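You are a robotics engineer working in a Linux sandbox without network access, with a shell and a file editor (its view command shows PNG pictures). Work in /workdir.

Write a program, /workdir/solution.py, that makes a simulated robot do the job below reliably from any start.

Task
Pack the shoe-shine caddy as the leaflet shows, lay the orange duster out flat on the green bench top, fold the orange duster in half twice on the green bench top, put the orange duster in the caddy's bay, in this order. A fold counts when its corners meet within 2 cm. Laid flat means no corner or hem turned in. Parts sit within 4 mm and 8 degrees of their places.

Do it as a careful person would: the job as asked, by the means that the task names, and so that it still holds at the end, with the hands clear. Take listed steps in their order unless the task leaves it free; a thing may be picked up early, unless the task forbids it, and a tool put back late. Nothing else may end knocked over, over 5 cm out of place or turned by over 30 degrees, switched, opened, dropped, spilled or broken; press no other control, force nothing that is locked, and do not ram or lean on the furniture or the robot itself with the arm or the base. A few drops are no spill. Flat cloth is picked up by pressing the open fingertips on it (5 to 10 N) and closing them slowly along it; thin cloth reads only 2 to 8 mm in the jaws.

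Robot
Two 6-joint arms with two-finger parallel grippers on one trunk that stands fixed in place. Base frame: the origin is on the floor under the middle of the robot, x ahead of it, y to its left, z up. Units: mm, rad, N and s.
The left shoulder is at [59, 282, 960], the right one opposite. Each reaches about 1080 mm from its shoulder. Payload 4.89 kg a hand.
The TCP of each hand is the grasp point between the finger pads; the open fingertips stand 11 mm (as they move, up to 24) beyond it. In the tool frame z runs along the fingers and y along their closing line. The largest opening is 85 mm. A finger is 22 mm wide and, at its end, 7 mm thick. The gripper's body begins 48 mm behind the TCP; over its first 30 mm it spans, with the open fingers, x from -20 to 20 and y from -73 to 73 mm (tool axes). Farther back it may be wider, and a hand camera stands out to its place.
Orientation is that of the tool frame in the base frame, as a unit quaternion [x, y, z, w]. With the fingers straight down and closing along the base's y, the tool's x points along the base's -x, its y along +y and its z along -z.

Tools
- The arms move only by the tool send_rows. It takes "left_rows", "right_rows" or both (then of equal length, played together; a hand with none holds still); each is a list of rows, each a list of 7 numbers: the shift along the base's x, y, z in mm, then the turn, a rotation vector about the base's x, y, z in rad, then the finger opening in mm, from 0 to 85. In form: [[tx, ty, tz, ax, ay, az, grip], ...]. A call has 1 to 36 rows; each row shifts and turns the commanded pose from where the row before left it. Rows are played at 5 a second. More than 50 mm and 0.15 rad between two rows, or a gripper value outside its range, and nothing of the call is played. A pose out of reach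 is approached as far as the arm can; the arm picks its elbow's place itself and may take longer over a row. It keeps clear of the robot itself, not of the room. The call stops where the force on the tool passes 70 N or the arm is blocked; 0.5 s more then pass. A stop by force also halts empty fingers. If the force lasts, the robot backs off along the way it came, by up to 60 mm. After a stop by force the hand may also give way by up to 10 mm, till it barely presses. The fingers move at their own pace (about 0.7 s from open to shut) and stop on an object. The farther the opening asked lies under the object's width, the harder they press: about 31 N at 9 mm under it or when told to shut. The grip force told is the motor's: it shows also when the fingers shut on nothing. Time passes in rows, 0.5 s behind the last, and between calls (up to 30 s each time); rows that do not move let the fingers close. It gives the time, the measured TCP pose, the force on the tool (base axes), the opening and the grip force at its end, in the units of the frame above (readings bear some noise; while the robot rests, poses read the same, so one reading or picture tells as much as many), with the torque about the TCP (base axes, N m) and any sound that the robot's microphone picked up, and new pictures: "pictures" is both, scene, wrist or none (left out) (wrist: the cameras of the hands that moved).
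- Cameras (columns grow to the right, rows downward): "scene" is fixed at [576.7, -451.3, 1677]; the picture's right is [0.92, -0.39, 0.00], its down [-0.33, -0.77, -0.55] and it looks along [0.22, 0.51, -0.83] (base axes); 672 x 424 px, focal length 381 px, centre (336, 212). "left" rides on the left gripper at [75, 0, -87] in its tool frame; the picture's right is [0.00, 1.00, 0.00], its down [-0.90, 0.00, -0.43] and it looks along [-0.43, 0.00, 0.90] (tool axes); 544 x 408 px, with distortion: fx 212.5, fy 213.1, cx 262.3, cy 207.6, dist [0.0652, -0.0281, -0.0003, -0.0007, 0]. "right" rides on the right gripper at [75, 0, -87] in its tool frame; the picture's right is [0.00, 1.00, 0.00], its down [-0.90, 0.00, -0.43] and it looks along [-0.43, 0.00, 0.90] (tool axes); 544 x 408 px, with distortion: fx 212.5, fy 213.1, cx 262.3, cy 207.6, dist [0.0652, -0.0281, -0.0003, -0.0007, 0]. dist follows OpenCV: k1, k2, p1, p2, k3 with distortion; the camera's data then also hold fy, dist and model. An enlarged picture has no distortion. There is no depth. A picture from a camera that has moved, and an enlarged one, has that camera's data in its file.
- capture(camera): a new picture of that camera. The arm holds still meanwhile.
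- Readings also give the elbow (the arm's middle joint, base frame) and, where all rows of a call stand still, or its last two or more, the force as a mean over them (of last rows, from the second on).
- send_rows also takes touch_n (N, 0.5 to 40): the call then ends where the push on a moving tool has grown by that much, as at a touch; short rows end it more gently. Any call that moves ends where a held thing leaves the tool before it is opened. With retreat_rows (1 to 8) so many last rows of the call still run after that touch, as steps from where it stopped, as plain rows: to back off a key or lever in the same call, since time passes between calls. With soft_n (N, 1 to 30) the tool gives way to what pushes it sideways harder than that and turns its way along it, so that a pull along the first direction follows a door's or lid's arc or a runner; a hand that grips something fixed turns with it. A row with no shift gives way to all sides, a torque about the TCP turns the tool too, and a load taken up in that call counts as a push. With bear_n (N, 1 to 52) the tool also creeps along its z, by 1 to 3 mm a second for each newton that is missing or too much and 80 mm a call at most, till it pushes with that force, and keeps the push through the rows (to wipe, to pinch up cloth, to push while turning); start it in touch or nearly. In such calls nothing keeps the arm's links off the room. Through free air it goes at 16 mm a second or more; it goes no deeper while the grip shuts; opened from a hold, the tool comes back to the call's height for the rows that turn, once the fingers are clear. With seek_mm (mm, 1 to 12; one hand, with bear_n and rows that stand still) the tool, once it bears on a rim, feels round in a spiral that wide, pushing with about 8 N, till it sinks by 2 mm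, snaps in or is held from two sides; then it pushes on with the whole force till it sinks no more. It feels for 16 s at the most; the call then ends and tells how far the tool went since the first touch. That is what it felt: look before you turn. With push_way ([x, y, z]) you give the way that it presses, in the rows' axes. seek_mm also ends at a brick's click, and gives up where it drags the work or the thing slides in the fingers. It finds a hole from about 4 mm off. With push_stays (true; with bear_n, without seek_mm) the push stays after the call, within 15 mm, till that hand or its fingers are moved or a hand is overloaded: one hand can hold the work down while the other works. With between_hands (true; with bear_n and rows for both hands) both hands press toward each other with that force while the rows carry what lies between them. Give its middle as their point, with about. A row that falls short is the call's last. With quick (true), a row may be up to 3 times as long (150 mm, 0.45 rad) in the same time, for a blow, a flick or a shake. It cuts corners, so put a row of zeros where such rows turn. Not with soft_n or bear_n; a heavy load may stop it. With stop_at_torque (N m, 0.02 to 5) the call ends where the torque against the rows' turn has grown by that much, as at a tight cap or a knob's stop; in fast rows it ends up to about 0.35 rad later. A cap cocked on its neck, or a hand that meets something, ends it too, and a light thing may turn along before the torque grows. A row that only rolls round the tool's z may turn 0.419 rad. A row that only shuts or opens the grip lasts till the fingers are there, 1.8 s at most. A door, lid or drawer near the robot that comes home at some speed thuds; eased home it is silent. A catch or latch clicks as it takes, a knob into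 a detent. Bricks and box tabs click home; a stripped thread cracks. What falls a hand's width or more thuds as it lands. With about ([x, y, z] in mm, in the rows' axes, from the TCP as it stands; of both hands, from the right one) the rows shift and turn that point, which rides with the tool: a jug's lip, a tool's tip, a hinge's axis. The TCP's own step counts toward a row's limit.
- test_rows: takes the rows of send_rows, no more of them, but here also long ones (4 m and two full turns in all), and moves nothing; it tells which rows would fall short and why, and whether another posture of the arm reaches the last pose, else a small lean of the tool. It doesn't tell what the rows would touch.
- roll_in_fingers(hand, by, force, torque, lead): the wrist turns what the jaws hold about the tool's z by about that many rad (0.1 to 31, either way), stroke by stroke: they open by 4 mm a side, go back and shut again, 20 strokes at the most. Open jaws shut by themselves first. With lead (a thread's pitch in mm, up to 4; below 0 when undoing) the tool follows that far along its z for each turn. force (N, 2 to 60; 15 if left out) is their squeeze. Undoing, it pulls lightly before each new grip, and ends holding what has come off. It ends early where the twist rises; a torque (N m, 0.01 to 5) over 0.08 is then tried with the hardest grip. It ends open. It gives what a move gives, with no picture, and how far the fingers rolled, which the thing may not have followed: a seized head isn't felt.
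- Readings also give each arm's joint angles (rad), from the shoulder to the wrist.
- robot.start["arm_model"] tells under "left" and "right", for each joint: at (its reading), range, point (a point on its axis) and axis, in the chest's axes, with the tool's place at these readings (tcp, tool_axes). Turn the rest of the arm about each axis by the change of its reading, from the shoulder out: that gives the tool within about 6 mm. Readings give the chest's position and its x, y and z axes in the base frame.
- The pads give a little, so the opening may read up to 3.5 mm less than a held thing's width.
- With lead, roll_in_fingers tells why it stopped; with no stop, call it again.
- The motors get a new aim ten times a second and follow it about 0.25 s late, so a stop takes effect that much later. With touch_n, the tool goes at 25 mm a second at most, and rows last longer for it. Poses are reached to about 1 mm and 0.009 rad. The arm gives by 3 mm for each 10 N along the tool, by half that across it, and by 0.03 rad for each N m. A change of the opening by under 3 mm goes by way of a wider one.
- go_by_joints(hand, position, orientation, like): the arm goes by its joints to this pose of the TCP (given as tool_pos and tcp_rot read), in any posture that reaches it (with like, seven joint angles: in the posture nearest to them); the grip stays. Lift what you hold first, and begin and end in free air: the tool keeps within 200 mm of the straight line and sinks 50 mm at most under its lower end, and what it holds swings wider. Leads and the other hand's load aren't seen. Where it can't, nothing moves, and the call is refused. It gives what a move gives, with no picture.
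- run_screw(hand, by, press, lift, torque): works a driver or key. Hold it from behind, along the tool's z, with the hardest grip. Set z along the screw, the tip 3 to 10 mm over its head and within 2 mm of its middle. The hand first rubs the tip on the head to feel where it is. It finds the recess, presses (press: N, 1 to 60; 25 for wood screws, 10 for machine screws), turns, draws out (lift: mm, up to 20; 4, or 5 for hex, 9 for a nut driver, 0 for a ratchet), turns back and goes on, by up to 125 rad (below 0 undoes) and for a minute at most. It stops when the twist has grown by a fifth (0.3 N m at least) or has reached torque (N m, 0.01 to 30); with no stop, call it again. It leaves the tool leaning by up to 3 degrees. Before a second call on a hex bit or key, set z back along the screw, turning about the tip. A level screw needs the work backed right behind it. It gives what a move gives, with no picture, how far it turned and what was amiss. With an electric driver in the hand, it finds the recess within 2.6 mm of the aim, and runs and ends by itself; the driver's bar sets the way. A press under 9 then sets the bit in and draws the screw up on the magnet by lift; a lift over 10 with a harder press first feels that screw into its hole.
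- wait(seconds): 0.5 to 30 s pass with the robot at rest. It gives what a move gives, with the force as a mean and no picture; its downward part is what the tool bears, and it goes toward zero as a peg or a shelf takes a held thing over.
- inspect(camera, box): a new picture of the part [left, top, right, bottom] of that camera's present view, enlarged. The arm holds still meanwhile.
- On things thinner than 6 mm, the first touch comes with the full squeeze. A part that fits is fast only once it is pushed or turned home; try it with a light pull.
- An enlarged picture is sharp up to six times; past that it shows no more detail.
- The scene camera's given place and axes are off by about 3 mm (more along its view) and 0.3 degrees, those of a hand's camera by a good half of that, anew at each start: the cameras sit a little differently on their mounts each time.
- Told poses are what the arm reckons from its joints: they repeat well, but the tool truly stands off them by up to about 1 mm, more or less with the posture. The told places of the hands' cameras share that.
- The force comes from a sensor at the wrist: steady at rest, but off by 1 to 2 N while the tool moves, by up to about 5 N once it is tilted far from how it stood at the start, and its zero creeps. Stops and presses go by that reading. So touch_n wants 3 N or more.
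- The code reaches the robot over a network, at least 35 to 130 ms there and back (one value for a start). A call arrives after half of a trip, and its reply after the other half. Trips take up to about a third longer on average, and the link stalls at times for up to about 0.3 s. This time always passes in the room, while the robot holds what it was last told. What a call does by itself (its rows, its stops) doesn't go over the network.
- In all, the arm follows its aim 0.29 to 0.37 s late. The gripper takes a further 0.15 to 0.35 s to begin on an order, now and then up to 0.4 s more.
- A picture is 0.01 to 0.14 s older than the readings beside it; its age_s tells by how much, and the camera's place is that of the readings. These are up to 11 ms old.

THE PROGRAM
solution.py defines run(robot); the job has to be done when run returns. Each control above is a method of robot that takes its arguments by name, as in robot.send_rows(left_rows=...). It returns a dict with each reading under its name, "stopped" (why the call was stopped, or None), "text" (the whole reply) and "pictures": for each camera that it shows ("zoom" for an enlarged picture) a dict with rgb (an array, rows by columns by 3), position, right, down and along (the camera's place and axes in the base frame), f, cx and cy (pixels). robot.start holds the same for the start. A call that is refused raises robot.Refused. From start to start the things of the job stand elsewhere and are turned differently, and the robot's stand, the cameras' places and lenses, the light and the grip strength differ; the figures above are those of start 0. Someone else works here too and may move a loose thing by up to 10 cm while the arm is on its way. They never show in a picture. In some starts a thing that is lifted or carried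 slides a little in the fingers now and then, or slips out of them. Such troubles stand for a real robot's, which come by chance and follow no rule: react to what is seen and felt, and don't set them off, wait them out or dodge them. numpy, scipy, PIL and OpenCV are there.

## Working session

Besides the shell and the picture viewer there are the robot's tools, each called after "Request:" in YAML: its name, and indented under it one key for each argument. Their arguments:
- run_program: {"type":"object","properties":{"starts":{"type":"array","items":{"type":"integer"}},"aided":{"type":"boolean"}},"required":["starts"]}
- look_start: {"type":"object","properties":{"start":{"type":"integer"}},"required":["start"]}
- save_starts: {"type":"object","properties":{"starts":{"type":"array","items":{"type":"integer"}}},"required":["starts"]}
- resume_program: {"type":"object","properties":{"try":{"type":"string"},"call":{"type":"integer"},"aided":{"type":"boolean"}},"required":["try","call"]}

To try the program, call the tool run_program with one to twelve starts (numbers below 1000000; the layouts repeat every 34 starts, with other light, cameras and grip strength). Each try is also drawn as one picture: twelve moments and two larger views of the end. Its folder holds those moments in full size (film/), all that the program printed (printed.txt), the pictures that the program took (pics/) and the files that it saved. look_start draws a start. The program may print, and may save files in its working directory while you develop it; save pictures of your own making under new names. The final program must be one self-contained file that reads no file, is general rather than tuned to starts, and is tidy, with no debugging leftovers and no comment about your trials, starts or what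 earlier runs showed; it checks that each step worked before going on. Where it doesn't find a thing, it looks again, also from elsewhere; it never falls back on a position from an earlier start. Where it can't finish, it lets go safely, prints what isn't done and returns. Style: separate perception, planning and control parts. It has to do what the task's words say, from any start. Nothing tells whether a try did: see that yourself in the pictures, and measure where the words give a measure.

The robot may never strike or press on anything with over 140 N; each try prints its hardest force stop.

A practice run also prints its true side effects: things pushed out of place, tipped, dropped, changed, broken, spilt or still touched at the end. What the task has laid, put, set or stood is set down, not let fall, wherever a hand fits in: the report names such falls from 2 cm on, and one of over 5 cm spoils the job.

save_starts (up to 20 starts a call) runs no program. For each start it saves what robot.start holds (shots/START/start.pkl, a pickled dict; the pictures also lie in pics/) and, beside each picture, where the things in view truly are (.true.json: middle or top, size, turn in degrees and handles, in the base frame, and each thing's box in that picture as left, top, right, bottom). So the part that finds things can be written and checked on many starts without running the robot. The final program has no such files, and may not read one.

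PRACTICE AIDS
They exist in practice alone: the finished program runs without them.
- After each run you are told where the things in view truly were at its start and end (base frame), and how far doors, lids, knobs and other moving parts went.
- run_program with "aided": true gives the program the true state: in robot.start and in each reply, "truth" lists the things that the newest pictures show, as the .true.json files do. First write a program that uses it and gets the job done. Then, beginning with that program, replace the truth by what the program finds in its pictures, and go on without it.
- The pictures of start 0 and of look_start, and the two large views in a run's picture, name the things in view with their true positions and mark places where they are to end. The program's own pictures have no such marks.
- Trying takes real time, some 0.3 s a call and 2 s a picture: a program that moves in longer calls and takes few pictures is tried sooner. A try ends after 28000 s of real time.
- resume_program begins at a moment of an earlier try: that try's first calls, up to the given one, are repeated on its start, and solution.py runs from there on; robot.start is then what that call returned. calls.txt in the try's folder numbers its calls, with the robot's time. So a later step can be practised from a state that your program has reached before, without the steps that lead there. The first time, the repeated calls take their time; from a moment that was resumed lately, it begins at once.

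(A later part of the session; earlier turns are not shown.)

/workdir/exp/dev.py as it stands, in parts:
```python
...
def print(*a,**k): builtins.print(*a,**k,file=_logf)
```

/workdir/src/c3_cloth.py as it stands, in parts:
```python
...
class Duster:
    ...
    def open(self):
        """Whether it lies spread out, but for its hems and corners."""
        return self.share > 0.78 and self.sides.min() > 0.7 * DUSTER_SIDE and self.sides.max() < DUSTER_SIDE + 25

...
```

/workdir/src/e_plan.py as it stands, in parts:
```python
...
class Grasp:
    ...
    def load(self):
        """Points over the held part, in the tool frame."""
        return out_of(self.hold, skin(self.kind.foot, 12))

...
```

```bash
cd /workdir; cat exp/dev.py; ls exp tmp; grep -h "turn \|^STOWED" runs/090_start*/dev.txt runs/098_start*/dev.txt | cut -c1-150
```

```text
# ---------------- dev helpers ----------------
import time, pickle, os
START=int(os.getcwd().split("start")[-1]) if "start" in os.getcwd() else 0
class Spy:
    """wraps the robot: logs calls, keeps truth and pictures"""
    def __init__(s,robot,verbose=True):
        s._r=robot; s.start=robot.start; s.Refused=robot.Refused; s.n=0; s.t0=time.time(); s.log=[]; s.hist=[]; s.verbose=verbose
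        s.truth={t['name']:t for t in robot.start.get('truth',[])}; s.last=robot.start
    def __getattr__(s,name):
        f=getattr(s._r,name)
        def call(**k):
            r=f(**k); s.n+=1
            if 'left_tool_pos' in r: s.last=r
            s.hist.append((s.n,name,k,{a:b for a,b in r.items() if a!='pictures'}))
            s.truth.update({t['name']:t for t in r.get('truth',[])})
            for c,p in (r.get('pictures') or {}).items(): s.log.append((s.n,c,p,r.get('truth')))
            known=('left_','right_','clock','chest','left joints allow','right joints allow')
            extra=[l for l in r['text'].split('\n') if not l.startswith(known) and 'of its own' not in l and l.strip()]
            extra=[l for l in extra if 'changed by as much' not in l and 'stops so far' not in l and 'hardest press' not in l]
            if extra and s.verbose and name not in('capture','inspect'): print('      call',s.n,name,'|'.join(extra)[:75])
            return r
        return call
    def save(s): pickle.dump(s.log,open('log.pkl','wb')); pickle.dump(s.hist,open('hist.pkl','wb'))
    def show(s,tag,*hs):
        l=s.last; print(f"[{s.n} t={l['clock']} real={time.time()-s.t0:.0f}]",tag,*[f"{h[0].upper()} {l[h+'_tool_pos']} F{l[h+'_force']} w{l[h+'_gripper_width']} gf{l[h+'_gripper_force']}" for h in hs])
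    def duster(s,quiet=False):
        d=s.truth.get('orange duster')
        if d and not quiet:
            C=np.array(d['own_corners']); print('     duster own',C.astype(int).tolist(),'sides',np.linalg.norm(C-np.roll(C,-1,0),axis=1).astype(int).tolist(),'top',d['top_z'],'open',d['lies_open'])
        return d
_logf=open('dev.txt','a',buffering=1)
import builtins
def print(*a,**k): builtins.print(*a,**k,file=_logf)
exp:
all.py
c0.py
c1.py
cl.py
core0.py
dev.py
drag.py
drop.py
e1.py
e2.py
e3.py
e4.py
e5.py
e6.py
e7.py
e8.py
f1.py
pk.py
r1.py
r2.py
rs.py
v.py
x1.py
x2.py

tmp:
a.png
b.png
b1.png
b1.py
b16.py
b2.png
b3.png
bad.pkl
bc.py
c1.py
common.py
cop.py
cs.sh
d0.txt
d1.txt
d2.txt
d3.py
d4.py
dr.py
dry.py
dv.py
ec.py
ed.py
ev.py
ev.txt
evb.txt
f2.py
f_sfold_backup.py
fd.py
fh.py
fits.pkl
fl.py
g1.py
g2.py
good.pkl
hang.py
hi.py
jumps.py
last.sh
lint.py
lock
m0.png
m1.png
m1.py
m12.png
m13.png
m18.png
m2.png
m2.py
m3.png
m3.py
m4.png
m4.py
m5.png
m6.png
mont.py
mt.py
o1.txt
o2.txt
ow.py
p1.py
p10.py
p11.py
p12.py
p13.py
p14.py
p2.py
p3.py
p4.py
p5.py
p6.py
p7.py
p8.py
p9.py
pl1.py
pl2.py
pl3.py
pl4.py
pp.py
pv.py
q1.py
q2.py
queue.txt
rec.py
replay.py
rp.py
s1.py
s2.py
s2a.txt
s2b.txt
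s3.py
s4.py
s5.py
s6.py
s7.py
s8.py
sh.py
site.py
site2.py
src_before_flip
src_before_main
src_before_pipeline
src_before_slips
src_before_stray
src_before_strokes
st.py
sv.py
sy.py
t1.py
t2.py
t3.py
t_ik.py
tab.py
tab2.py
tk.py
tones.pkl
top.py
tq.py
v1.py
v2.py
v3.py
v4.py
vz.py
zoom.py
zs.py
STOWED SPREAD 24 xy 15 [[4, -1, 5], [-4, 12, 6], [-2, -1, 24]] wall -13 turn -2 True
STOWED SPREAD 21 xy 21 [[-11, -3, 4], [-11, -9, 5], [-7, -19, 5]] wall -3 turn -3 True
STOWED SPREAD 38 xy 38 [[15, 10, 3], [25, 29, 3], [8, 24, 18]] wall 0 turn -6 False
STOWED SPREAD 32 xy 24 [[-2, -8, 3], [6, -9, 4], [-18, -11, 24]] wall -6 turn -1 True
STOWED SPREAD 21 xy 9 [[-5, -1, 20], [3, 4, 20], [1, 0, 21]] wall -8 turn -2 True
STOWED SPREAD 16 xy 15 [[-3, 3, 1], [2, 15, 5], [-6, 5, 11]] wall -4 turn 6 True
STOWED SPREAD 19 xy 13 [[13, -2, 12], [11, -1, 13], [5, -9, 16]] wall -13 turn -9 True
STOWED SPREAD 39 xy 22 [[22, 3, 5], [15, -2, 11], [9, -4, 38]] wall -13 turn -3 False
STOWED SPREAD 33 xy 26 [[-2, -20, 4], [-18, -19, 9], [-16, -21, 19]] wall 0 turn -6 True
    turn 0.3
STOWED SPREAD 47 xy 47 [[24, 16, 0], [31, 3, 3], [46, 7, 4]] wall -6 turn -8 True
    turn 0.1
STOWED SPREAD 21 xy 19 [[1, 0, 6], [2, 3, 8], [-17, 1, 12]] wall -16 turn -2 True
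    turn 0.2
STOWED SPREAD 37 xy 36 [[-14, 12, 2], [-18, 7, 4], [-33, 16, 6]] wall -12 turn -5 True
    turn 0.4
STOWED SPREAD 40 xy 40 [[-39, -4, 3], [-20, 1, 4], [-22, -1, 8]] wall -12 turn -5 True
    turn 0.5
STOWED SPREAD 38 xy 36 [[-26, -10, 0], [9, -2, 13], [8, -1, 14]] wall -4 turn 0 True
```

```bash
cd /workdir; cat > tmp/tr.py <<'E'
# tr.py run_start from to : corners per call
import pickle,sys,numpy as np
np.set_printoptions(precision=0,suppress=True,linewidth=200)
H=pickle.load(open(f'/workdir/runs/{sys.argv[1]}/hist.pkl','rb'))
for n,name,k,r in H:
    if int(sys.argv[2])<=n<=int(sys.argv[3]):
        t={x['name']:x for x in r.get('truth',[])}.get('orange duster')
        rows={h:np.array(k[h+'_rows']) for h in('left','right') if h+'_rows' in k}
        print(n,name,{h[0]:(len(v),v[:,:3].sum(0),v[-1,6]) for h,v in rows.items()},{a:b for a,b in k.items() if a in('bear_n','touch_n')},r.get('stopped'),*[f"{h[0]} {r[h+'_tool_pos']} F{r[h+'_force']} w{r[h+'_gripper_width']}" for h in rows], np.array(t['own_corners']).tolist() if t else '')
E
python3 tmp/tr.py 105_start244 140 150; echo; python3 tmp/tr.py 105_start247 118 128; echo;  python3 tmp/tr.py 105_start241 220 240; cat exp/e8.py | head -40; cat src/g_control.py
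```

```text
140 send_rows {'l': (11, array([  -6., -117., -244.]), np.float64(54.0))} {} None l [465.2, 232.1, 827.9] F[-0.5, -0.4, 0.2] w54.1 [[382.0, 480.0, 742.0], [416.0, 207.0, 741.0], [420.0, 203.0, 753.0], [379.0, 472.0, 742.0]]
141 send_rows {'l': (3, array([  0.,  -0., -41.]), np.float64(54.0))} {} None l [465.8, 230.6, 786.7] F[-0.6, -0.6, -0.3] w54.1 [[382.0, 480.0, 742.0], [416.0, 207.0, 741.0], [420.0, 203.0, 753.0], [379.0, 472.0, 742.0]]
142 send_rows {'l': (3, array([ -0.,   1., -21.]), np.float64(54.0))} {'touch_n': 10} None l [466.3, 231.5, 765.8] F[-1.0, -0.6, 0.2] w54.1 [[382.0, 480.0, 742.0], [416.0, 207.0, 741.0], [421.0, 203.0, 753.0], [379.0, 472.0, 742.0]]
143 send_rows {'l': (4, array([0., 0., 0.]), np.float64(54.0))} {'bear_n': 14.0} None l [465.6, 231.2, 760.6] F[-3.9, -1.7, 15.1] w55.8 [[382.0, 480.0, 741.0], [416.0, 207.0, 741.0], [421.0, 203.0, 753.0], [379.0, 472.0, 742.0]]
144 send_rows {'l': (13, array([-3., 22.,  4.]), np.float64(9.0))} {'bear_n': 14.0} None l [464.1, 252.7, 765.3] F[0.1, -4.3, 13.0] w11.9 [[382.0, 477.0, 742.0], [424.0, 227.0, 748.0], [424.0, 228.0, 755.0], [379.0, 469.0, 743.0]]
145 send_rows {'l': (1, array([0., 0., 0.]), np.float64(0.0))} {} stopped in row 1 (left hand): the force on the tool passed its limit at 70 N (the readings are from after the stop); the commanded pose is now the measured one l [463.5, 253.4, 765.0] F[-1.7, 0.3, 8.3] w4.4 [[382.0, 477.0, 742.0], [426.0, 229.0, 748.0], [429.0, 229.0, 756.0], [379.0, 469.0, 743.0]]
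146 send_rows {'l': (18, array([-28., 199.,   6.]), np.float64(0.0))} {} None l [435.9, 452.7, 770.3] F[-1.2, 0.4, 0.5] w4.4 [[382.0, 477.0, 741.0], [399.0, 420.0, 775.0], [398.0, 427.0, 777.0], [379.0, 470.0, 742.0]]
147 send_rows {'l': (2, array([0., 0., 0.]), np.float64(27.0))} {} None l [435.8, 452.5, 770.8] F[-1.4, -0.2, 2.4] w27.2 [[382.0, 478.0, 742.0], [390.0, 435.0, 775.0], [392.0, 448.0, 780.0], [379.0, 471.0, 742.0]]
148 send_rows {'l': (3, array([-5., 36., 35.]), np.float64(27.0))} {} None l [430.9, 487.6, 804.9] F[-1.1, 0.1, -0.1] w27.2 [[382.0, 479.0, 741.0], [384.0, 461.0, 756.0], [389.0, 486.0, 751.0], [378.0, 472.0, 741.0]]
149 send_rows {'l': (14, array([ 34., -72., 267.]), np.float64(85.0))} {} None l [464.4, 415.8, 1072.7] F[-0.8, 0.1, -0.1] w85.3 [[382.0, 479.0, 741.0], [384.0, 461.0, 756.0], [389.0, 486.0, 751.0], [378.0, 472.0, 741.0]]
150 inspect {} {} None [[382.0, 479.0, 741.0], [384.0, 461.0, 756.0], [389.0, 486.0, 751.0], [378.0, 472.0, 741.0]]

118 send_rows {'l': (11, array([ -46., -100., -245.]), np.float64(54.0))} {} None l [438.0, 274.7, 827.4] F[0.9, 0.3, 0.5] w54.0 [[461.0, 531.0, 744.0], [388.0, 273.0, 742.0], [387.0, 265.0, 744.0], [446.0, 524.0, 757.0]]
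119 send_rows {'l': (3, array([  1.,   0., -40.]), np.float64(54.0))} {} None l [439.1, 275.0, 786.9] F[0.6, -0.3, 0.7] w54.0 [[461.0, 531.0, 744.0], [388.0, 273.0, 742.0], [387.0, 265.0, 744.0], [446.0, 524.0, 757.0]]
120 send_rows {'l': (3, array([ -1.,   0., -22.]), np.float64(54.0))} {'touch_n': 10} None l [439.0, 274.8, 765.7] F[0.1, -0.4, 0.4] w54.0 [[461.0, 531.0, 744.0], [388.0, 273.0, 742.0], [387.0, 265.0, 744.0], [446.0, 524.0, 757.0]]
121 send_rows {'l': (4, array([0., 0., 0.]), np.float64(54.0))} {'bear_n': 14.0} None l [438.8, 274.6, 760.2] F[-2.6, -0.9, 15.0] w55.4 [[461.0, 531.0, 744.0], [388.0, 273.0, 742.0], [387.0, 266.0, 744.0], [446.0, 524.0, 757.0]]
122 send_rows {'l': (13, array([ 5., 22.,  4.]), np.float64(9.0))} {'bear_n': 14.0} None l [444.3, 296.4, 765.2] F[4.9, -0.2, -11.6] w9.4 [[461.0, 531.0, 744.0], [398.0, 291.0, 746.0], [398.0, 290.0, 747.0], [446.0, 524.0, 757.0]]
123 send_rows {'l': (1, array([0., 0., 0.]), np.float64(0.0))} {} stopped in row 1 (left hand): the force on the tool passed its limit at 70 N (the readings are from after the stop); the commanded pose is now the measured one l [445.0, 296.9, 765.2] F[0.7, -1.1, 1.9] w3.6 [[461.0, 531.0, 744.0], [398.0, 302.0, 745.0], [399.0, 300.0, 745.0], [446.0, 524.0, 757.0]]
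124 send_rows {'l': (18, array([ 42., 191.,   6.]), np.float64(0.0))} {} None l [486.0, 487.6, 769.5] F[-0.4, -1.6, 1.7] w3.6 [[461.0, 531.0, 743.0], [436.0, 481.0, 759.0], [436.0, 483.0, 762.0], [442.0, 527.0, 747.0]]
125 send_rows {'l': (2, array([0., 0., 0.]), np.float64(27.0))} {} None l [485.8, 487.3, 769.9] F[-0.1, -2.4, 3.4] w27.7 [[461.0, 533.0, 742.0], [435.0, 490.0, 765.0], [438.0, 494.0, 774.0], [442.0, 529.0, 744.0]]
126 send_rows {'l': (3, array([ 8., 35., 35.]), np.float64(27.0))} {} None l [494.4, 522.7, 804.8] F[0.4, -2.1, 1.2] w27.7 [[461.0, 533.0, 742.0], [438.0, 511.0, 752.0], [455.0, 537.0, 745.0], [442.0, 529.0, 742.0]]
127 send_rows {'l': (15, array([ 10., -75., 267.]), np.float64(85.0))} {} None l [505.1, 447.6, 1072.4] F[0.8, 0.7, -0.1] w85.3 [[461.0, 533.0, 742.0], [438.0, 511.0, 752.0], [455.0, 537.0, 745.0], [442.0, 529.0, 742.0]]
128 inspect {} {} None [[461.0, 533.0, 742.0], [438.0, 511.0, 752.0], [455.0, 537.0, 745.0], [442.0, 529.0, 742.0]]

220 inspect {} {} None [[526.0, 477.0, 749.0], [534.0, 490.0, 746.0], [534.0, 489.0, 744.0], [533.0, 486.0, 741.0]]
221 send_rows {'l': (5, array([  12.,   78., -150.]), np.float64(85.0))} {} None l [601.1, 483.0, 922.4] F[0.2, -0.3, 0.5] w84.5 [[526.0, 477.0, 749.0], [534.0, 490.0, 746.0], [534.0, 489.0, 744.0], [533.0, 486.0, 741.0]]
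222 inspect {} {} None [[526.0, 477.0, 749.0], [534.0, 490.0, 746.0], [534.0, 489.0, 744.0], [533.0, 486.0, 741.0]]
223 send_rows {'l': (8, array([-211.,   -3.,  198.]), np.float64(85.0))} {} None l [389.5, 479.7, 1120.1] F[0.8, -0.1, 0.2] w84.5 [[526.0, 477.0, 749.0], [534.0, 490.0, 746.0], [534.0, 489.0, 744.0], [533.0, 486.0, 741.0]]
224 send_rows {'r': (13, array([296., 447., -48.]), np.float64(85.0))} {} None r [685.7, -32.7, 1071.7] F[-0.1, 0.1, 0.3] w84.0 [[526.0, 477.0, 749.0], [534.0, 490.0, 746.0], [534.0, 489.0, 744.0], [533.0, 486.0, 741.0]]
225 inspect {} {} None [[526.0, 477.0, 749.0], [534.0, 490.0, 746.0], [534.0, 489.0, 744.0], [533.0, 486.0, 741.0]]
226 send_rows {'r': (13, array([-296., -447.,   48.]), np.float64(85.0))} {} None r [390.8, -480.6, 1119.8] F[0.1, 0.8, 0.3] w84.0 [[526.0, 477.0, 749.0], [534.0, 490.0, 746.0], [534.0, 489.0, 744.0], [533.0, 486.0, 741.0]]
227 send_rows {'l': (13, array([ 156.,  -13., -295.]), np.float64(62.0))} {} None l [546.0, 467.0, 825.1] F[0.3, 0.4, 0.7] w62.4 [[526.0, 477.0, 749.0], [534.0, 490.0, 746.0], [534.0, 489.0, 744.0], [533.0, 486.0, 741.0]]
228 send_rows {'l': (3, array([  0.,  -0., -40.]), np.float64(62.0))} {} None l [546.4, 467.0, 785.3] F[1.0, 0.8, 0.5] w62.4 [[526.0, 477.0, 749.0], [534.0, 490.0, 746.0], [534.0, 489.0, 744.0], [533.0, 486.0, 741.0]]
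229 send_rows {'l': (3, array([ -0.,  -0., -22.]), np.float64(62.0))} {'touch_n': 10} None l [546.5, 466.9, 763.4] F[0.2, 0.0, 0.5] w62.4 [[526.0, 477.0, 749.0], [534.0, 490.0, 746.0], [534.0, 489.0, 744.0], [533.0, 486.0, 741.0]]
230 send_rows {'l': (4, array([0., 0., 0.]), np.float64(62.0))} {'bear_n': 12.0} None l [546.7, 466.7, 759.7] F[-1.6, -0.7, 12.1] w63.2 [[526.0, 477.0, 748.0], [534.0, 490.0, 745.0], [533.0, 489.0, 743.0], [533.0, 486.0, 741.0]]
231 send_rows {'l': (16, array([ 13., -23.,   5.]), np.float64(9.0))} {'bear_n': 12.0} None l [559.8, 444.0, 766.8] F[-0.9, 2.4, 10.5] w8.1 [[541.0, 428.0, 770.0], [554.0, 444.0, 756.0], [558.0, 445.0, 748.0], [556.0, 444.0, 742.0]]
232 send_rows {'l': (1, array([0., 0., 0.]), np.float64(0.0))} {} None l [560.2, 442.9, 766.9] F[1.1, -0.2, 12.5] w3.9 [[540.0, 429.0, 770.0], [556.0, 442.0, 756.0], [560.0, 443.0, 748.0], [558.0, 441.0, 742.0]]
233 send_rows {'l': (36, array([ -70., -404.,  210.]), np.float64(0.0))} {} None l [489.9, 38.8, 972.6] F[-0.4, 1.0, 0.3] w3.9 [[501.0, 64.0, 970.0], [497.0, 37.0, 966.0], [500.0, 31.0, 959.0], [505.0, 31.0, 955.0]]
234 send_rows {'l': (15, array([  86., -126., -166.]), np.float64(0.0))} {} None l [576.7, -86.8, 806.7] F[0.4, 0.4, 0.4] w3.9 [[593.0, -64.0, 808.0], [580.0, -86.0, 796.0], [578.0, -89.0, 788.0], [581.0, -87.0, 782.0]]
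235 send_rows {'l': (4, array([ 21., -23.,   0.]), np.float64(65.1))} {} None l [597.5, -109.7, 806.7] F[0.0, 0.5, 0.6] w64.7 [[630.0, -106.0, 773.0], [611.0, -129.0, 755.0], [610.0, -128.0, 754.0], [598.0, -109.0, 753.0]]
236 send_rows {'l': (2, array([ 0.,  0., 30.]), np.float64(65.1))} {} None l [597.5, -109.6, 835.7] F[0.6, 0.4, 0.0] w64.7 [[630.0, -106.0, 773.0], [611.0, -129.0, 755.0], [610.0, -128.0, 754.0], [598.0, -109.0, 753.0]]
237 send_rows {'l': (4, array([ 0.,  0., 60.]), np.float64(65.1))} {} None l [597.6, -110.0, 896.7] F[0.0, 0.6, 0.5] w64.7 [[630.0, -106.0, 773.0], [611.0, -129.0, 755.0], [610.0, -128.0, 754.0], [598.0, -109.0, 753.0]]
238 send_rows {'l': (19, array([-208.,  590.,  223.]), np.float64(85.0))} {} None l [390.5, 480.6, 1119.4] F[0.3, -0.5, 0.1] w84.8 [[630.0, -106.0, 773.0], [611.0, -129.0, 755.0], [610.0, -128.0, 754.0], [598.0, -109.0, 753.0]]
239 send_rows {'r': (11, array([166., 425., -48.]), np.float64(85.0))} {} None r [556.5, -55.4, 1071.7] F[-0.1, 0.5, 0.4] w84.0 [[630.0, -106.0, 773.0], [611.0, -129.0, 755.0], [610.0, -128.0, 754.0], [598.0, -109.0, 753.0]]
240 inspect {} {} None [[630.0, -106.0, 773.0], [611.0, -129.0, 755.0], [610.0, -128.0, 754.0], [598.0, -109.0, 753.0]]
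np.set_printoptions(precision=2,suppress=True,linewidth=200)
def note(*a): pass
def run(robot):
    R=Spy(robot); H=Hands(R)
    try:
        H.move({'right':[P(700,-250,900,0)]})
        for x,y,z,a in ((450,200,1250,-1.57),(750,150,1200,-2.0),(350,100,1450,-1.57),(450,500,1250,1.57),(450,500,1250,2.3),(650,350,1250,0.3)):
            goal=P(x,y,z,a,1.5*heading(a))
            print(H.arms['left'].reaches(goal))
            if H.arms['left'].reaches(goal): H.move({'left':[goal]},rest=1); R.capture(camera='left')
    finally: R.save()

# ======================================================================================
# Control
# ======================================================================================

class Trouble(Exception):
    """A step that did not go as planned."""


class NoWay(Trouble):
    """A move that was not begun, as nothing clear leads there."""


class Hands:
    """Moves the two hands along straight lines between poses and keeps their readings."""

    ROWS_A_CALL = 36

    def __init__(self, robot):
        self.robot = robot
        self.reading = robot.start
        self.arms = {hand: Arm(robot.start, hand) for hand in HANDS}
        self.mounts = {}
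        self.opening = {hand: 0.0 if self.squeeze(hand) > 5 else min(self.width(hand), 85.0)
                        for hand in HANDS}

    def pose(self, hand):
        return self.arms[hand].pose_from(self.reading, hand)

    def width(self, hand):
        return self.reading[hand + "_gripper_width"]

    def squeeze(self, hand):
        return self.reading[hand + "_gripper_force"]

    def holds(self, hand):
        """Whether the jaws are shut on something."""
        return self.opening[hand] == 0 and self.width(hand) > 0.8

    def force(self, hand):
        return np.array(self.reading.get(hand + "_mean force", self.reading[hand + "_force"]))

    def send(self, rows, **options):
        """Play rows given by hand; tells why the robot stopped, or None."""
        count = len(next(iter(rows.values())))
        for first in range(0, count, self.ROWS_A_CALL):
            part = {hand + "_rows": np.round(some[first:first + self.ROWS_A_CALL], 4).tolist()
                    for hand, some in rows.items()}
            self.reading = self.robot.send_rows(**part, **options)
            for hand in rows:
                self.opening[hand] = part[hand + "_rows"][-1][6]
            if self.reading["stopped"]:
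                return self.reading["stopped"]
        return None

    def rows_along(self, paths, opening, step, rest):
        """Rows that take each hand through its poses, all hands in step."""
        poses = {hand: [self.pose(hand)] for hand in paths}
        for goals in zip(*paths.values()):
            legs = {hand: (poses[hand][-1], goal) for hand, goal in zip(paths, goals)}
            count = max(max(np.linalg.norm(b.pos - a.pos) / step, a.turn_to(b) / 0.14)
                        for a, b in legs.values())
            count = max(1, int(np.ceil(count)))
            for hand, (a, b) in legs.items():
                poses[hand] += [a.toward(b, (i + 1) / count) for i in range(count)]
        rows = {}
        for hand, line in poses.items():
            grip = opening.get(hand, self.opening[hand])
            line = line + [line[-1]] * rest
            rows[hand] = np.array([[*(b.pos - a.pos), *Rotation.from_matrix(b.rot @ a.rot.T).as_rotvec(), grip]
                                   for a, b in zip(line, line[1:])])
        return rows

    def move(self, paths, opening=None, step=48.0, rest=0, **options):
        """Go through the poses given by hand; tells why the robot stopped, or None."""
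        return self.send(self.rows_along(paths, opening or {}, step, rest), **options)

    def work_jaws(self, openings, **options):
        """Go through the openings given by hand, standing still."""
        return self.send({hand: np.array([[0, 0, 0, 0, 0, 0, w] for w in widths], float)
                          for hand, widths in openings.items()}, **options)

    def sight(self, hand, box=None):
        """What a hand's camera shows, all of it or a box enlarged."""
        if box is None:
            picture = self.robot.capture(camera=hand)["pictures"][hand]
        else:
            picture = self.robot.inspect(camera=hand, box=[int(v) for v in box])["pictures"]["zoom"]
        sight = Sight(picture, self.mounts.get(hand, np.eye(4)))
        for piece in finger_pieces(self.width(hand)):
            sight.cover(sight.hidden, out_of(self.pose(hand).frame, piece.corners))
        return sight

    def close_up(self, hand, points):
        """An enlarged sight that takes in these points."""
        lens = self.robot.start["pictures"][hand]
        start = self.arms[hand].pose_from(self.robot.start, hand)
        view = View(lens)
        pixels = view.project(out_of(start.frame, into(self.pose(hand).frame, points)))
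        low, high = np.clip([pixels.min(0), pixels.max(0)], 0, view.size)
        size = view.size * np.clip(((high - low) / view.size).max(), 0.2, 1.0)
        corner = np.clip((low + high - size) / 2, 0, view.size - size)
        return self.sight(hand, [*corner, *(corner + size)])
```

```bash
cd /workdir; ls runs | cut -c1-3 | uniq -c | tr '\n' ' ' | cut -c1-1500; echo; grep -c "^STOWED" runs/*/dev.txt | grep -v ":0" | tr '\n' ' ' | sed 's/runs\///g; s/\/dev.txt//g'; echo; grep -l "force on the tool" runs/0[89]*/dev.txt runs/1*/dev.txt; ls runs/105_start244; cat exp/drag.py; cat exp/r2.py
```

```text
      1 002       1 004       1 005       1 006       1 007       3 008       8 009       8 010       1 011       1 012       4 013       2 014       1 015       2 016       8 017      12 018       1 019       1 020       1 021       8 022       8 023       8 024       1 025       1 026       1 027       1 028       1 029       1 030       1 031       1 032       1 033       1 034       1 035       1 036       1 037       1 038       1 039       1 040       1 041       1 042       1 043       1 044       1 045       1 046       1 047       1 048       1 049       1 050       1 051       1 052       1 053       1 054       1 055       1 056       1 057       1 058       1 059       1 060       1 061      12 062       1 063      12 064      12 065      12 066      12 067       1 068       1 069       1 070       1 071       1 072       1 073       1 074       1 075       1 076       1 077       1 078       1 079       1 080       1 081       1 082       1 083       1 084       1 085       1 086       1 087       1 088      12 089      12 090       1 094       1 095       1 096       1 097      12 098       1 099       1 100       1 101       1 102       1 103       1 104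      12 105 

024_start2:1 024_start3:1 026_start2:1 050_start2:1 051_start2:1 052_start2:1 053_start2:1 054_start2:1 055_start2:1 056_start2:1 057_start2:1 058_start2:1 059_start2:1 060_start2:1 061_start2:1 064_start4:1 067_start10:1 067_start14:1 067_start16:2 067_start2:1 067_start3:1 067_start4:1 067_start7:2 068_start7:1 069_start10:1 070_start7:1 071_start10:1 072_start7:1 073_start10:1 076_start7:3 077_start10:3 078_start7:1 079_start10:1 082_start7:1 083_start10:1 085_start7:1 086_start10:1 087_start7:1 088_start10:1 090_start68:1 090_start70:1 090_start73:2 090_start75:1 090_start80:1 090_start85:1 090_start86:1 090_start87:1 095_start85:1 096_start85:1 097_start85:1 098_start205:1 098_start210:1 098_start211:1 098_start218:1 098_start222:1 105_start239:2 105_start240:1 105_start241:2 105_start242:2 105_start244:2 105_start248:2 105_start249:2 105_start254:1 
runs/105_start244/dev.txt
runs/105_start247/dev.txt
calls.txt
dev.txt
extra.pkl
film
film.png
hist.pkl
log.pkl
pics
printed.txt
rec.pkl
seen.pkl
solution.py
DRAG=dict(opening=36.0,outside=8.0,force=10.0,step=3.0,over=50.0,low=8.0,ahead=12.0,pitch=0.0,shift=0.0,wide=0)
def plan_drag(arms,scene,duster,way,spine):
    rims,outward=duster.lanes(-way)
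    pinch=Pinch(rims[1]+DRAG['shift']*spine,-outward,DRAG['opening'],DRAG['outside'],DRAG['force'],step=DRAG['step'])
    held=pinch.edge+pinch.taken*pinch.inward
    side=np.sign(into(scene.caddy,at(duster.middle,0))[1])
    last=side*scene.caddy[:2,1]
    def handling(hand,turn):
        x=BAY.middle[0]+(turn2(turn)@(DRAG['shift']*spine))@scene.caddy[:2,0]; end=pinch.taken-DUSTER_SIDE/4-DRAG['ahead']; over=DRAG['over']
        run=[out_of(scene.caddy,(x,side*y,z)) for y,z in ((170+35*abs(turn),over),(130,over),(30,over),(end,CADDY_FLOOR+DRAG['low']))]
        first=at(held-15*pinch.inward,BENCH_Z+over)
        stations=list(zip([at(held,BENCH_Z+15),first,(first+run[0])/2,*run],(0,0,.5,1,1,1,1),(0,1,1,1,1,1,0)))
        return best_handling(arms,scene,{hand:pinch},lambda grips:{hand:[fingers_at(arms[hand],p,grips[hand].yaw+share*turn,lean=DRAG['pitch']*steep*turn2(share*turn)@pinch.inward) for p,share,steep in stations]})
    turn=wrap(angle_of(last)-angle_of(pinch.inward))
    return easiest(handling(hand,t) for hand in HANDS for t in ([turn] if abs(turn)<2.4 else [turn,turn-np.sign(turn)*2*np.pi]))
def stow_drag(self,duster,way,spine):
    handling=plan_drag(self.arms,self.scene,duster,way,spine)
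    if handling is None: raise Trouble('there is no way to the bay')
    (h,p),=handling.pinches.items(); print('turn',handling.paths[h][-1].yaw-handling.grips[h].yaw,h)
    self.cloth.take(handling)
    if VERB: SPY.capture(camera='scene'); print('  pinched',*packet(way,spine))
    self.cloth.carry(handling.paths,step=20)
    note('laid',None,handling)
    if VERB: SPY.capture(camera='scene'); print('  dragged',spreadof(),heights())
    self.cloth.unpinch(handling)
    self.expected=out_of(self.scene.caddy,at(BAY.middle,0))[:2]
    duster=self.look(8)
    note('stowed',None,handling,duster,self,way,spine)
    if not duster.lies_in_bay(self.scene.caddy): raise Trouble('it does not lie folded in the bay')
def again(robot,run='098'):
    name=f'{run}_start{START}'; F=resume(robot,name); SPY.extra=[]
    H=pickle.load(open(f'/workdir/runs/{name}/hist.pkl','rb'))
    c=[t for *_,r in H for t in r.get('truth',[]) if t['name']=='shoe-shine caddy'][0]
    F.scene.caddy=frame_at((*c['centre'][:2],740),np.radians(c['yaw']+90)); SPY.truth[c['name']]=c
    for p,hole in zip(F.scene.parts,[h for k in LEAFLET_ORDER for h in k.holes]): p.packed=True; p.hole=hole
    return F,name
def experiment(robot):
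    F,name=again(robot); V=pop(); TURN.update({k:v for k,v in V.items() if k in TURN}); H=F.hands; C=F.cloth
    r=[x for x in pickle.load(open(f'/workdir/runs/{name}/rec.pkl','rb')) if x['kind']=='fold1'][0]; spine=CUR['spine']=-r['way']
    F.expected=np.array(SPY.truth['orange duster']['centre'][:2]); d=F.look(4); print(*gaps(r['way']))
    for k in range(V.get('tries',1)):
        if k: C.unpinch(fold); d=F.look(4); print(*gaps(r['way']))
        fold=next(plan_second_folds(F.arms,F.scene,d,spine)); h,=fold.paths; C.take(fold); pic(H,h)
        if 3.8<H.width(h)<9: break
    P=fold.paths[h]
    if V.get('pics'):
        C.carry({h:P[:2]},step=25); print('lifted',H.width(h)); pic(H,h,(112,100,412,325)); P=P[2:]
    C.carry({h:P},step=25); pic(H,h,(112,100,412,325)); print('w',H.width(h))
    C.release([h]); F.expected=F.expected+67*fold.way; d=F.look(8); note('neaten',None,d,fold.way,135,F)
```

```bash
cd /workdir; python3 - <<'E'
import pickle
for r,n in(('105_start244',145),('105_start247',123)):
    H=pickle.load(open(f'runs/{r}/hist.pkl','rb'))
    for x in H:
        if x[0]==n: print([l for l in x[3]['text'].split('\n') if 'stop' in l or 'hard' in l])
E
grep -h "force on the tool" runs/0[6-9]*/dev.txt runs/1*/dev.txt | wc -l; grep -B2 "force on the tool" runs/0[6-9]*/dev.txt | cut -c1-170 | head -30
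```

```text
['stops so far: 1, the hardest at 70 N', 'stopped in row 1 (left hand): the force on the tool passed its limit at 70 N (the readings are from after the stop); the commanded pose is now the measured one']
['stops so far: 1, the hardest at 70 N', 'stopped in row 1 (left hand): the force on the tool passed its limit at 70 N (the readings are from after the stop); the commanded pose is now the measured one']
6
runs/063_start6/dev.txt-[135] seen 0.87/0.85 in 31 true [-11, 4, -91, -3] z [10, 0, 0, 1] 
runs/063_start6/dev.txt-    wipe -9deg [46, 31, 22, 12] [('l', np.float64(1.3))]
runs/063_start6/dev.txt:      call 140 send_rows stopped in row 4 (left hand): the force on the tool passed its limit at 70 
runs/063_start6/dev.txt:      call 141 send_rows stopped in row 3 (left hand): the force on the tool passed its limit at 70 
--
runs/064_start11/dev.txt-[194] seen 0.88/0.86 in 33 true [-58, -65, -8, -62] z [5, 1, 0, 20] 
runs/064_start11/dev.txt-    wipe 177deg [29, 31, 33, 51] [('r', 4)]
runs/064_start11/dev.txt:      call 222 send_rows stopped in row 17 (left hand): the force on the tool passed its limit at 74
--
runs/064_start14/dev.txt-[379] seen 0.83/0.82 in 51 true [9, -84, -18, -87] z [0, 0, 3, 18] 
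runs/064_start14/dev.txt-    wipe -179deg [50, 51, 49, 48] [('r', 4)]
runs/064_start14/dev.txt:      call 392 send_rows stopped in row 12 (right hand): the force on the tool passed its limit at 7
```

```bash
cd /workdir; for r in runs/06[89]_* runs/07?_* runs/08[0-8]_* runs/09[4-7]_*; do echo "== ${r##*/}: $(grep -v 'call \|caddy' $r/dev.txt | cut -c1-130 | tr '\n' '|' | cut -c1-520)"; done
```

```text
== 068_start7: VARIANT dict(corner=(1,1))|[6] pinched l:- w3.6 g34|hang [[-87, -51, -46], [-76, -42, -45], [-67, -54, -49], [-80, 25, -95]] None|laid SPREAD 48 xy 47 4.0|[17] seen 0.22/0.25 2:0.5 -:0.4 -:0.3 -:0.2 |STOWED SPREAD 49 xy 48 [[-21, -30, 0], [-42, -9, 0], [-5, -38, 12]]|real 76.61296010017395|
== 069_start10: VARIANT dict(corner=(1,1))|[6] pinched l:- w4.8 g20|hang [[-46, -77, -47], [21, -42, -52], [-16, -90, -21], [-31, -79, -43]] None|laid SPREAD 17 xy 17 3.8|[17] seen 0.20/0.24 2:0.7 -:0.4 -:0.4 -:0.2 |STOWED SPREAD 20 xy 16 [[0, 8, 2], [4, -8, 13], [4, -4, 14]]|real 85.49880766868591|
== 070_start7: VARIANT dict(corner=(1,-1),end=35.,slant=.9)|[6] pinched l:3 w4.0 g43|hang [[-1, -3, 11], [0, -1, 7], [12, 11, 22], [2, 0, 3]] None|laid SPREAD 25 xy 21 4.0|[16] seen 0.22/0.24 [120, 113, 121, 135, 176, 170] top 777.0 |STOWED SPREAD 27 xy 24 [[4, -12, 2], [-13, -3, 3], [-13, -21, 11]]|real 85.07919597625732|
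== 071_start10: VARIANT dict(corner=(1,-1),end=35.,slant=.9)|[6] pinched l:3 w3.8 g25|hang [[-2, -3, 1], [5, 5, 10], [0, -1, 21], [0, -1, 12]] None|laid SPREAD 19 xy 11 3.5|[16] seen 0.24/0.26 [130, 126, 131, 121, 177, 183] top 780.0 |STOWED SPREAD 16 xy 16 [[-11, -12, 0], [-5, -7, 0], [1, -12, 6]]|real 69.41769170761108|
== 072_start7: VARIANT dict(corner=(1,-1),end=25.,slant=.9,opening=38.)|[6] pinched l:3 w2.3 g43|hang [[1, 0, 0], [-2, -3, 8], [0, -1, 17], [87, 99, -142]] None|laid SPREAD 179 xy 179 2.0|[17] seen 0.16/0.27 -:0.8 -:0.2 2:0.2 -:0.1 |STOWED SPREAD 191 xy 190 [[-3, -4, 1], [-1, -5, 3], [-190, 3, 20]]|real 73.66469264030457|
== 073_start10: VARIANT dict(corner=(1,-1),end=25.,slant=.9,opening=38.)|[6] pinched l:3 w2.9 g22|hang [[83, -52, -159], [5, 4, 5], [-4, -5, 3], [1, 0, 6]] None|laid SPREAD 52 xy 44 2.9|[17] seen 0.18/0.24 -:0.7 -:0.7 -:0.3 1:0.2 |STOWED SPREAD 60 xy 54 [[42, -23, 16], [52, -15, 25], [51, -12, 28]]|real 62.39092564582825|
== 074_start7: VARIANT dict(pitch=.7)|real 0.3861968517303467|
== 075_start10: VARIANT dict(pitch=.7)|real 0.4208400249481201|
== 076_start7: VARIANT dict(pitch=.3)|[7] pinched l:3 w4.0 g33|hang [[-3, 0, 11], [-2, 1, 7], [8, 17, 22], [1, 1, 4]]|[16] seen 0.24/0.26 2:0.8 -:0.3 -:0.1 -:0.1 |STOWED SPREAD 49 xy 49 [[-38, 9, 1], [-49, 7, 2], [-31, 8, 5]] curl 0 short 20 z 5|[18] seen 0.24/0.26 2:0.7 -:0.3 -:0.1 -:0.1 |STOWED SPREAD 49 xy 49 [[-38, 8, 1], [-49, 7, 2], [-31, 8, 5]] curl 0 short 19 z 5|[19] seen 0.24/0.26 2:0.7 -:0.2 -:0.1 -:0.1 |STOWED SPREAD 49 xy 49 [[-38, 9, 1], [-48, 7, 2], [-31, 9, 5]] curl 30 short 20 z 5|real 120.80865693092346|
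== 077_start10: VARIANT dict(pitch=.3)|[6] pinched l:3 w3.8 g23|hang [[-2, -4, 0], [3, 7, 11], [-5, 3, 19], [-2, 2, 12]]|[15] seen 0.24/0.25 -:0.7 2:0.2 -:0.2 -:0.1 |STOWED SPREAD 36 xy 36 [[18, -3, 0], [36, -2, 1], [30, -14, 7]] curl 0 short 30 z 5|[17] seen 0.24/0.25 -:0.6 2:0.2 -:0.2 -:0.1 |STOWED SPREAD 36 xy 36 [[18, -3, 0], [36, -2, 1], [30, -14, 7]] curl 0 short 31 z 5|[18] seen 0.24/0.25 -:0.7 2:0.2 -:0.1 -:0.1 |STOWED SPREAD 36 xy 36 [[18, -3, 0], [36, -2, 1], [30, -14, 7]] curl 0 short 30 z 5|real 70.89025616645813|
== 078_start7: VARIANT dict(closed=1,end=20.,slant=1.0)|[6] pinched l:- w4.0 g30|hang [[53, 26, -133], [2, 38, -147], [26, 14, -142], [44, 76, -146]]|LAID SPREAD 92 xy 92 [[24, 59, 15], [30, 0, 17], [-14, 80, 27]]|[17] seen 0.18/0.2 3:0.3 -:0.3 -:0.2 2:0.1 |STOWED SPREAD 93 xy 93 [[24, 59, 13], [30, -3, 18], [-15, 78, 28]] z 0|real 79.6072850227356|
== 079_start10: VARIANT dict(closed=1,end=20.,slant=1.0)|[6] pinched l:- w3.2 g24|hang [[-25, 20, -148], [16, 3, -134], [-35, 5, -144], [-30, 10, -148]]|LAID SPREAD 45 xy 45 [[15, 18, 0], [4, -11, 3], [-7, -21, 4]]|[17] seen 0.22/0.22 -:0.6 1:0.5 -:0.5 -:0.1 |STOWED SPREAD 44 xy 44 [[14, 18, 0], [-6, -20, 4], [6, -10, 4]] z 0|real 66.1304669380188|
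== 080_start7: VARIANT dict(inplace=1)|before [3 0 1 2] [0, 0, 0] [3, 2, 1] [4, 6, 2] [-10, 0, 11]|[7] pinched l:3 w4.3 g34|pinched SPREAD 25 xy 18 [0, -3, 2] [2, -1, 9] [3, 2, 5] [-7, -13, 23] w4.3|lifted SPREAD 25 xy 18 [0, -3, 2] [2, -1, 9] [3, 2, 5] [-7, -13, 23] w4.0|[15] seen 0.26/0.27 [132, 137, 133, 126, 185, 188] top 761.0 |DOWN SPREAD 23 xy 20 [0, 0, 0] [4, -1, 2] [-2, 12, 0] [-9, -7, 10] w85.1|real 59.224332094192505|
== 081_start10: VARIANT dict(inplace=1)|before [0 3 1 2] [0, 0, 0] [-6, -1, 2] [-11, 2, 3] [2, 6, 8]|[6] pinched l:3 w4.5 g23|pinched SPREAD 19 xy 5 [2, 0, 2] [0, -4, 12] [0, -5, 15] [2, 0, 21] w4.5|lifted SPREAD 19 xy 6 [3, 0, 2] [0, -3, 12] [0, -5, 15] [3, 0, 21] w4.5|[14] seen 0.26/0.27 [134, 133, 131, 132, 186, 189] top 760.0 |DOWN SPREAD 10 xy 10 [0, 0, 0] [1, -4, 5] [-6, 0, 7] [3, -4, 7] w85.1|real 39.179824352264404|
== 082_start7: VARIANT dict(pitch=.8)|before [3 0 1 2] [0, 0, 0] [3, 2, 1] [4, 6, 2] [-10, 0, 11]|[6] pinched l:3 w4.0 g43|pinched SPREAD 24 xy 19 [-1, -3, 3] [3, -1, 12] [3, 2, 7] [-9, -13, 22] w4.0|hang SPREAD 24 xy 23 [-2, 0, 3] [-3, 7, 9] [-1, 5, 5] [-22, -4, 13] w4.0|laid SPREAD 24 xy 22 [0, -1, 4] [3, 2, 12] [2, 2, 8] [-14, -13, 20] w4.0|[18] seen 0.24/0.26 [135, 124, 119, 138, 184, 180] top 778.0 |STOWED SPREAD 20 xy 19 [0, 0, 0] [7, -5, 2] [-7, 8, 4] [-11, -11, 9] w85.1|real 76.10770320892334|
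== 083_start10: VARIANT dict(pitch=.8)|before [0 3 1 2] [0, 0, 0] [-6, -1, 2] [-11, 2, 3] [2, 6, 8]|[6] pinched l:3 w3.5 g25|pinched SPREAD 33 xy 11 [3, 1, 0] [1, -4, 12] [-2, -9, 31] [1, -3, 20] w3.5|hang SPREAD 35 xy 28 [3, 1, 1] [-7, 7, 10] [-23, 8, 22] [-12, 8, 14] w3.5|laid SPREAD 79 xy 50 [40, -13, -29] [0, 0, 13] [-10, -7, 32] [-3, -2, 21] w3.2|[18] seen 0.25/0.27 [136, 130, 138, 127, 190, 186] top 774.0 |STOWED SPREAD 31 xy 30 [0, 0, 0] [-18, -13, 3] [-24, -20, 3] [-12, -18, 5] w85.1|real 65.98404908180237|
== 084_start10: VARIANT dict()|set [-2, 2, 1] [0, -3, 4] [6, -5, 5] [0, 7, 8] w51.2 [-0.2 -1.1  9.7] [-0.15, 0.07, -0.07] tip z 1.5|36 [10, 2, 1] [10, -1, 5] [10, -5, 5] [10, 6, 8] w35.8 [-0.2 -0.3 11.2] [-0.23, -0.04, -0.03] tip z 1.9|23 [25, 2, 3] [24, -2, 12] [23, -5, 9] [27, 4, 21] w22.4 [ 0.5  2.2 12.5] [-0.19, 0.04, -0.02] tip z 2.5|9 [37, 2, 4] [38, -3, 13] [37, -5, 11] [40, 0, 22] w8.3 [-0.8  3.1 13.1] [-0.13, 0.04, -0.05] tip z 3.4|shut [40, 3, 3] [39, -3, 13] [40, -5, 11] [39, 2, 22] w3.8 [-0.9  0.  13.4] [-0.06, 0.04, -
== 085_start7: VARIANT dict(pitch=.8,opening=62.)|before [3 0 1 2] [0, 0, 0] [3, 2, 1] [4, 6, 2] [-10, 0, 11]|[6] pinched l:3 w5.3 g32|pinched SPREAD 36 xy 9 [-1, -4, 0] [0, -3, 7] [5, 2, 4] [7, 0, 35] w5.3|hang SPREAD 37 xy 28 [0, -3, 2] [-4, 3, 6] [2, 5, 5] [-15, 21, 27] w5.3|laid SPREAD 38 xy 8 [0, -3, -1] [0, -1, 6] [5, 3, 3] [2, 4, 36] w5.3|[18] seen 0.24/0.25 [137, 111, 122, 134, 174, 182] top 780.0 |STOWED SPREAD 18 xy 16 [0, 0, 0] [10, -6, 8] [10, -4, 11] [3, -16, 8] w85.1|real 87.90147352218628|
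== 086_start10: VARIANT dict(pitch=.8,opening=62.)|before [0 3 1 2] [0, 0, 0] [-6, -1, 2] [-11, 2, 3] [2, 6, 8]|[6] pinched l:3 w5.1 g23|pinched SPREAD 31 xy 9 [2, 0, 0] [-1, -5, 2] [2, -5, 23] [6, 1, 31] w5.1|hang SPREAD 32 xy 23 [3, 2, 1] [-2, -1, 3] [-14, 8, 17] [-11, 20, 23] w4.8|laid SPREAD 32 xy 11 [3, 2, 0] [-1, -2, 3] [-6, -3, 23] [3, 5, 32] w4.8|[18] seen 0.25/0.26 [119, 127, 129, 135, 176, 184] top 789.0 |STOWED SPREAD 18 xy 16 [0, 0, 0] [0, -5, 2] [-1, -6, 9] [11, 5, 12] w84.8|real 85.50262808799744|
== 087_start7: VARIANT dict(pitch=.8,opening=54.,force=22.,step=2.2)|before [3 0 1 2] [0, 0, 0] [3, 2, 1] [4, 6, 2] [-10, 0, 11]|[6] pinched l:3 w5.6 g26|pinched SPREAD 33 xy 7 [0, -4, -1] [4, 1, 13] [5, 1, 8] [5, 1, 31] w5.6|hang SPREAD 30 xy 22 [0, -2, 1] [-4, 8, 9] [0, 8, 7] [-13, 16, 21] w4.3|laid SPREAD 30 xy 8 [1, -3, 0] [2, 2, 11] [4, 4, 8] [0, 3, 29] w4.3|[18] seen 0.25/0.27 [132, 134, 128, 130, 186, 184] top 775.0 |STOWED SPREAD 20 xy 16 [0, 0, 0] [10, -3, 14] [15, 6, 13] [5, 2, 18] w85.1|real 84.53367018699646|
== 088_start10: VARIANT dict(pitch=.8,opening=54.,force=22.,step=2.2)|before [0 3 1 2] [0, 0, 0] [-6, -1, 2] [-11, 2, 3] [2, 6, 8]|[6] pinched l:3 w4.8 g33|pinched SPREAD 38 xy 9 [3, 1, 0] [-1, -4, 3] [-1, -6, 37] [5, 1, 31] w4.8|hang SPREAD 37 xy 27 [2, 3, 2] [-3, 0, 4] [-22, 13, 27] [-12, 20, 23] w4.5|laid SPREAD 38 xy 12 [3, 2, 1] [0, -2, 3] [-6, -4, 37] [2, 5, 32] w4.5|[18] seen 0.25/0.25 [113, 134, 127, 134, 177, 183] top 777.0 |STOWED SPREAD 20 xy 19 [0, 0, 0] [-2, -10, -4] [-15, -8, 6] [2, 1, 10] w85.1|real 77.7033374309539
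== 094_start85: VARIANT dict()|real 1.627443790435791|
== 095_start85: VARIANT dict()|[2 695 r2] seen  0.26/0.27 [135, 134, 136, 133, 190, 191] box [143, 138] top 762.0 |SPREAD 13 xy 12 [[-3, -11, 1], [-4, -5, 2], [-9, -5, 7]]|turn 2.985285626174666 left|[12 719 r71] pinched  l:- w3.2 g7|  pinched SPREAD 20 xy 19 [[-6, -6, 2], [-4, -10, 2], [-17, -8, 5]]|[15 730 r104] laid  2.8|  dragged SPREAD 46 xy 46 ('z', array([12, 17, 16, 16]), 'sides', array([45,  8,  7, 42]))|[22 741 r118] seen  0.29/0.29 [122, 141, 131, 151, 198, 189] box [147, 154] top 779.0 |STOWED SPREAD 47 xy 47 [[39, 24,
== 096_start85: VARIANT dict(opening=56,outside=6,force=12,step=4.5)|[2 695 r2] seen  0.26/0.27 [135, 134, 136, 133, 190, 191] box [143, 138] top 762.0 |SPREAD 13 xy 12 [[-3, -11, 1], [-4, -5, 2], [-9, -5, 7]]|turn 2.9852853549615217 left|[9 712 r28] pinched  l:- w12.5 g29|  pinched SPREAD 14 xy 14 [[0, 0, 0], [-3, -6, 1], [-11, -8, 4]]|[12 722 r68] laid  11.2|  dragged SPREAD 22 xy 22 ('z', array([16, 15, 15, 14]), 'sides', array([18,  3,  8, 20]))|[19 733 r84] seen  0.25/0.25 [131, 130, 132, 136, 190, 183] box [140, 140] top 775
== 097_start85: VARIANT dict(opening=28,outside=12,force=8,step=4.5)|[2 695 r3] seen  0.26/0.27 [136, 133, 136, 133, 189, 191] box [143, 138] top 762.0 |SPREAD 13 xy 12 [[-3, -11, 1], [-4, -5, 2], [-9, -5, 7]]|turn 2.9930366941117104 right|[11 720 r60] pinched  r:- w2.0 g12|  pinched SPREAD 38 xy 38 [[30, 23, 2], [26, 17, 3], [27, 12, 3]]|[14 731 r106] laid  2.5|  dragged SPREAD 62 xy 57 ('z', array([40, 15, 14, 15]), 'sides', array([59,  3,  8, 57]))|[20 738 r119] seen  0.27/0.28 [128, 116, 133, 152, 197, 175] box [144, 156] top 
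```

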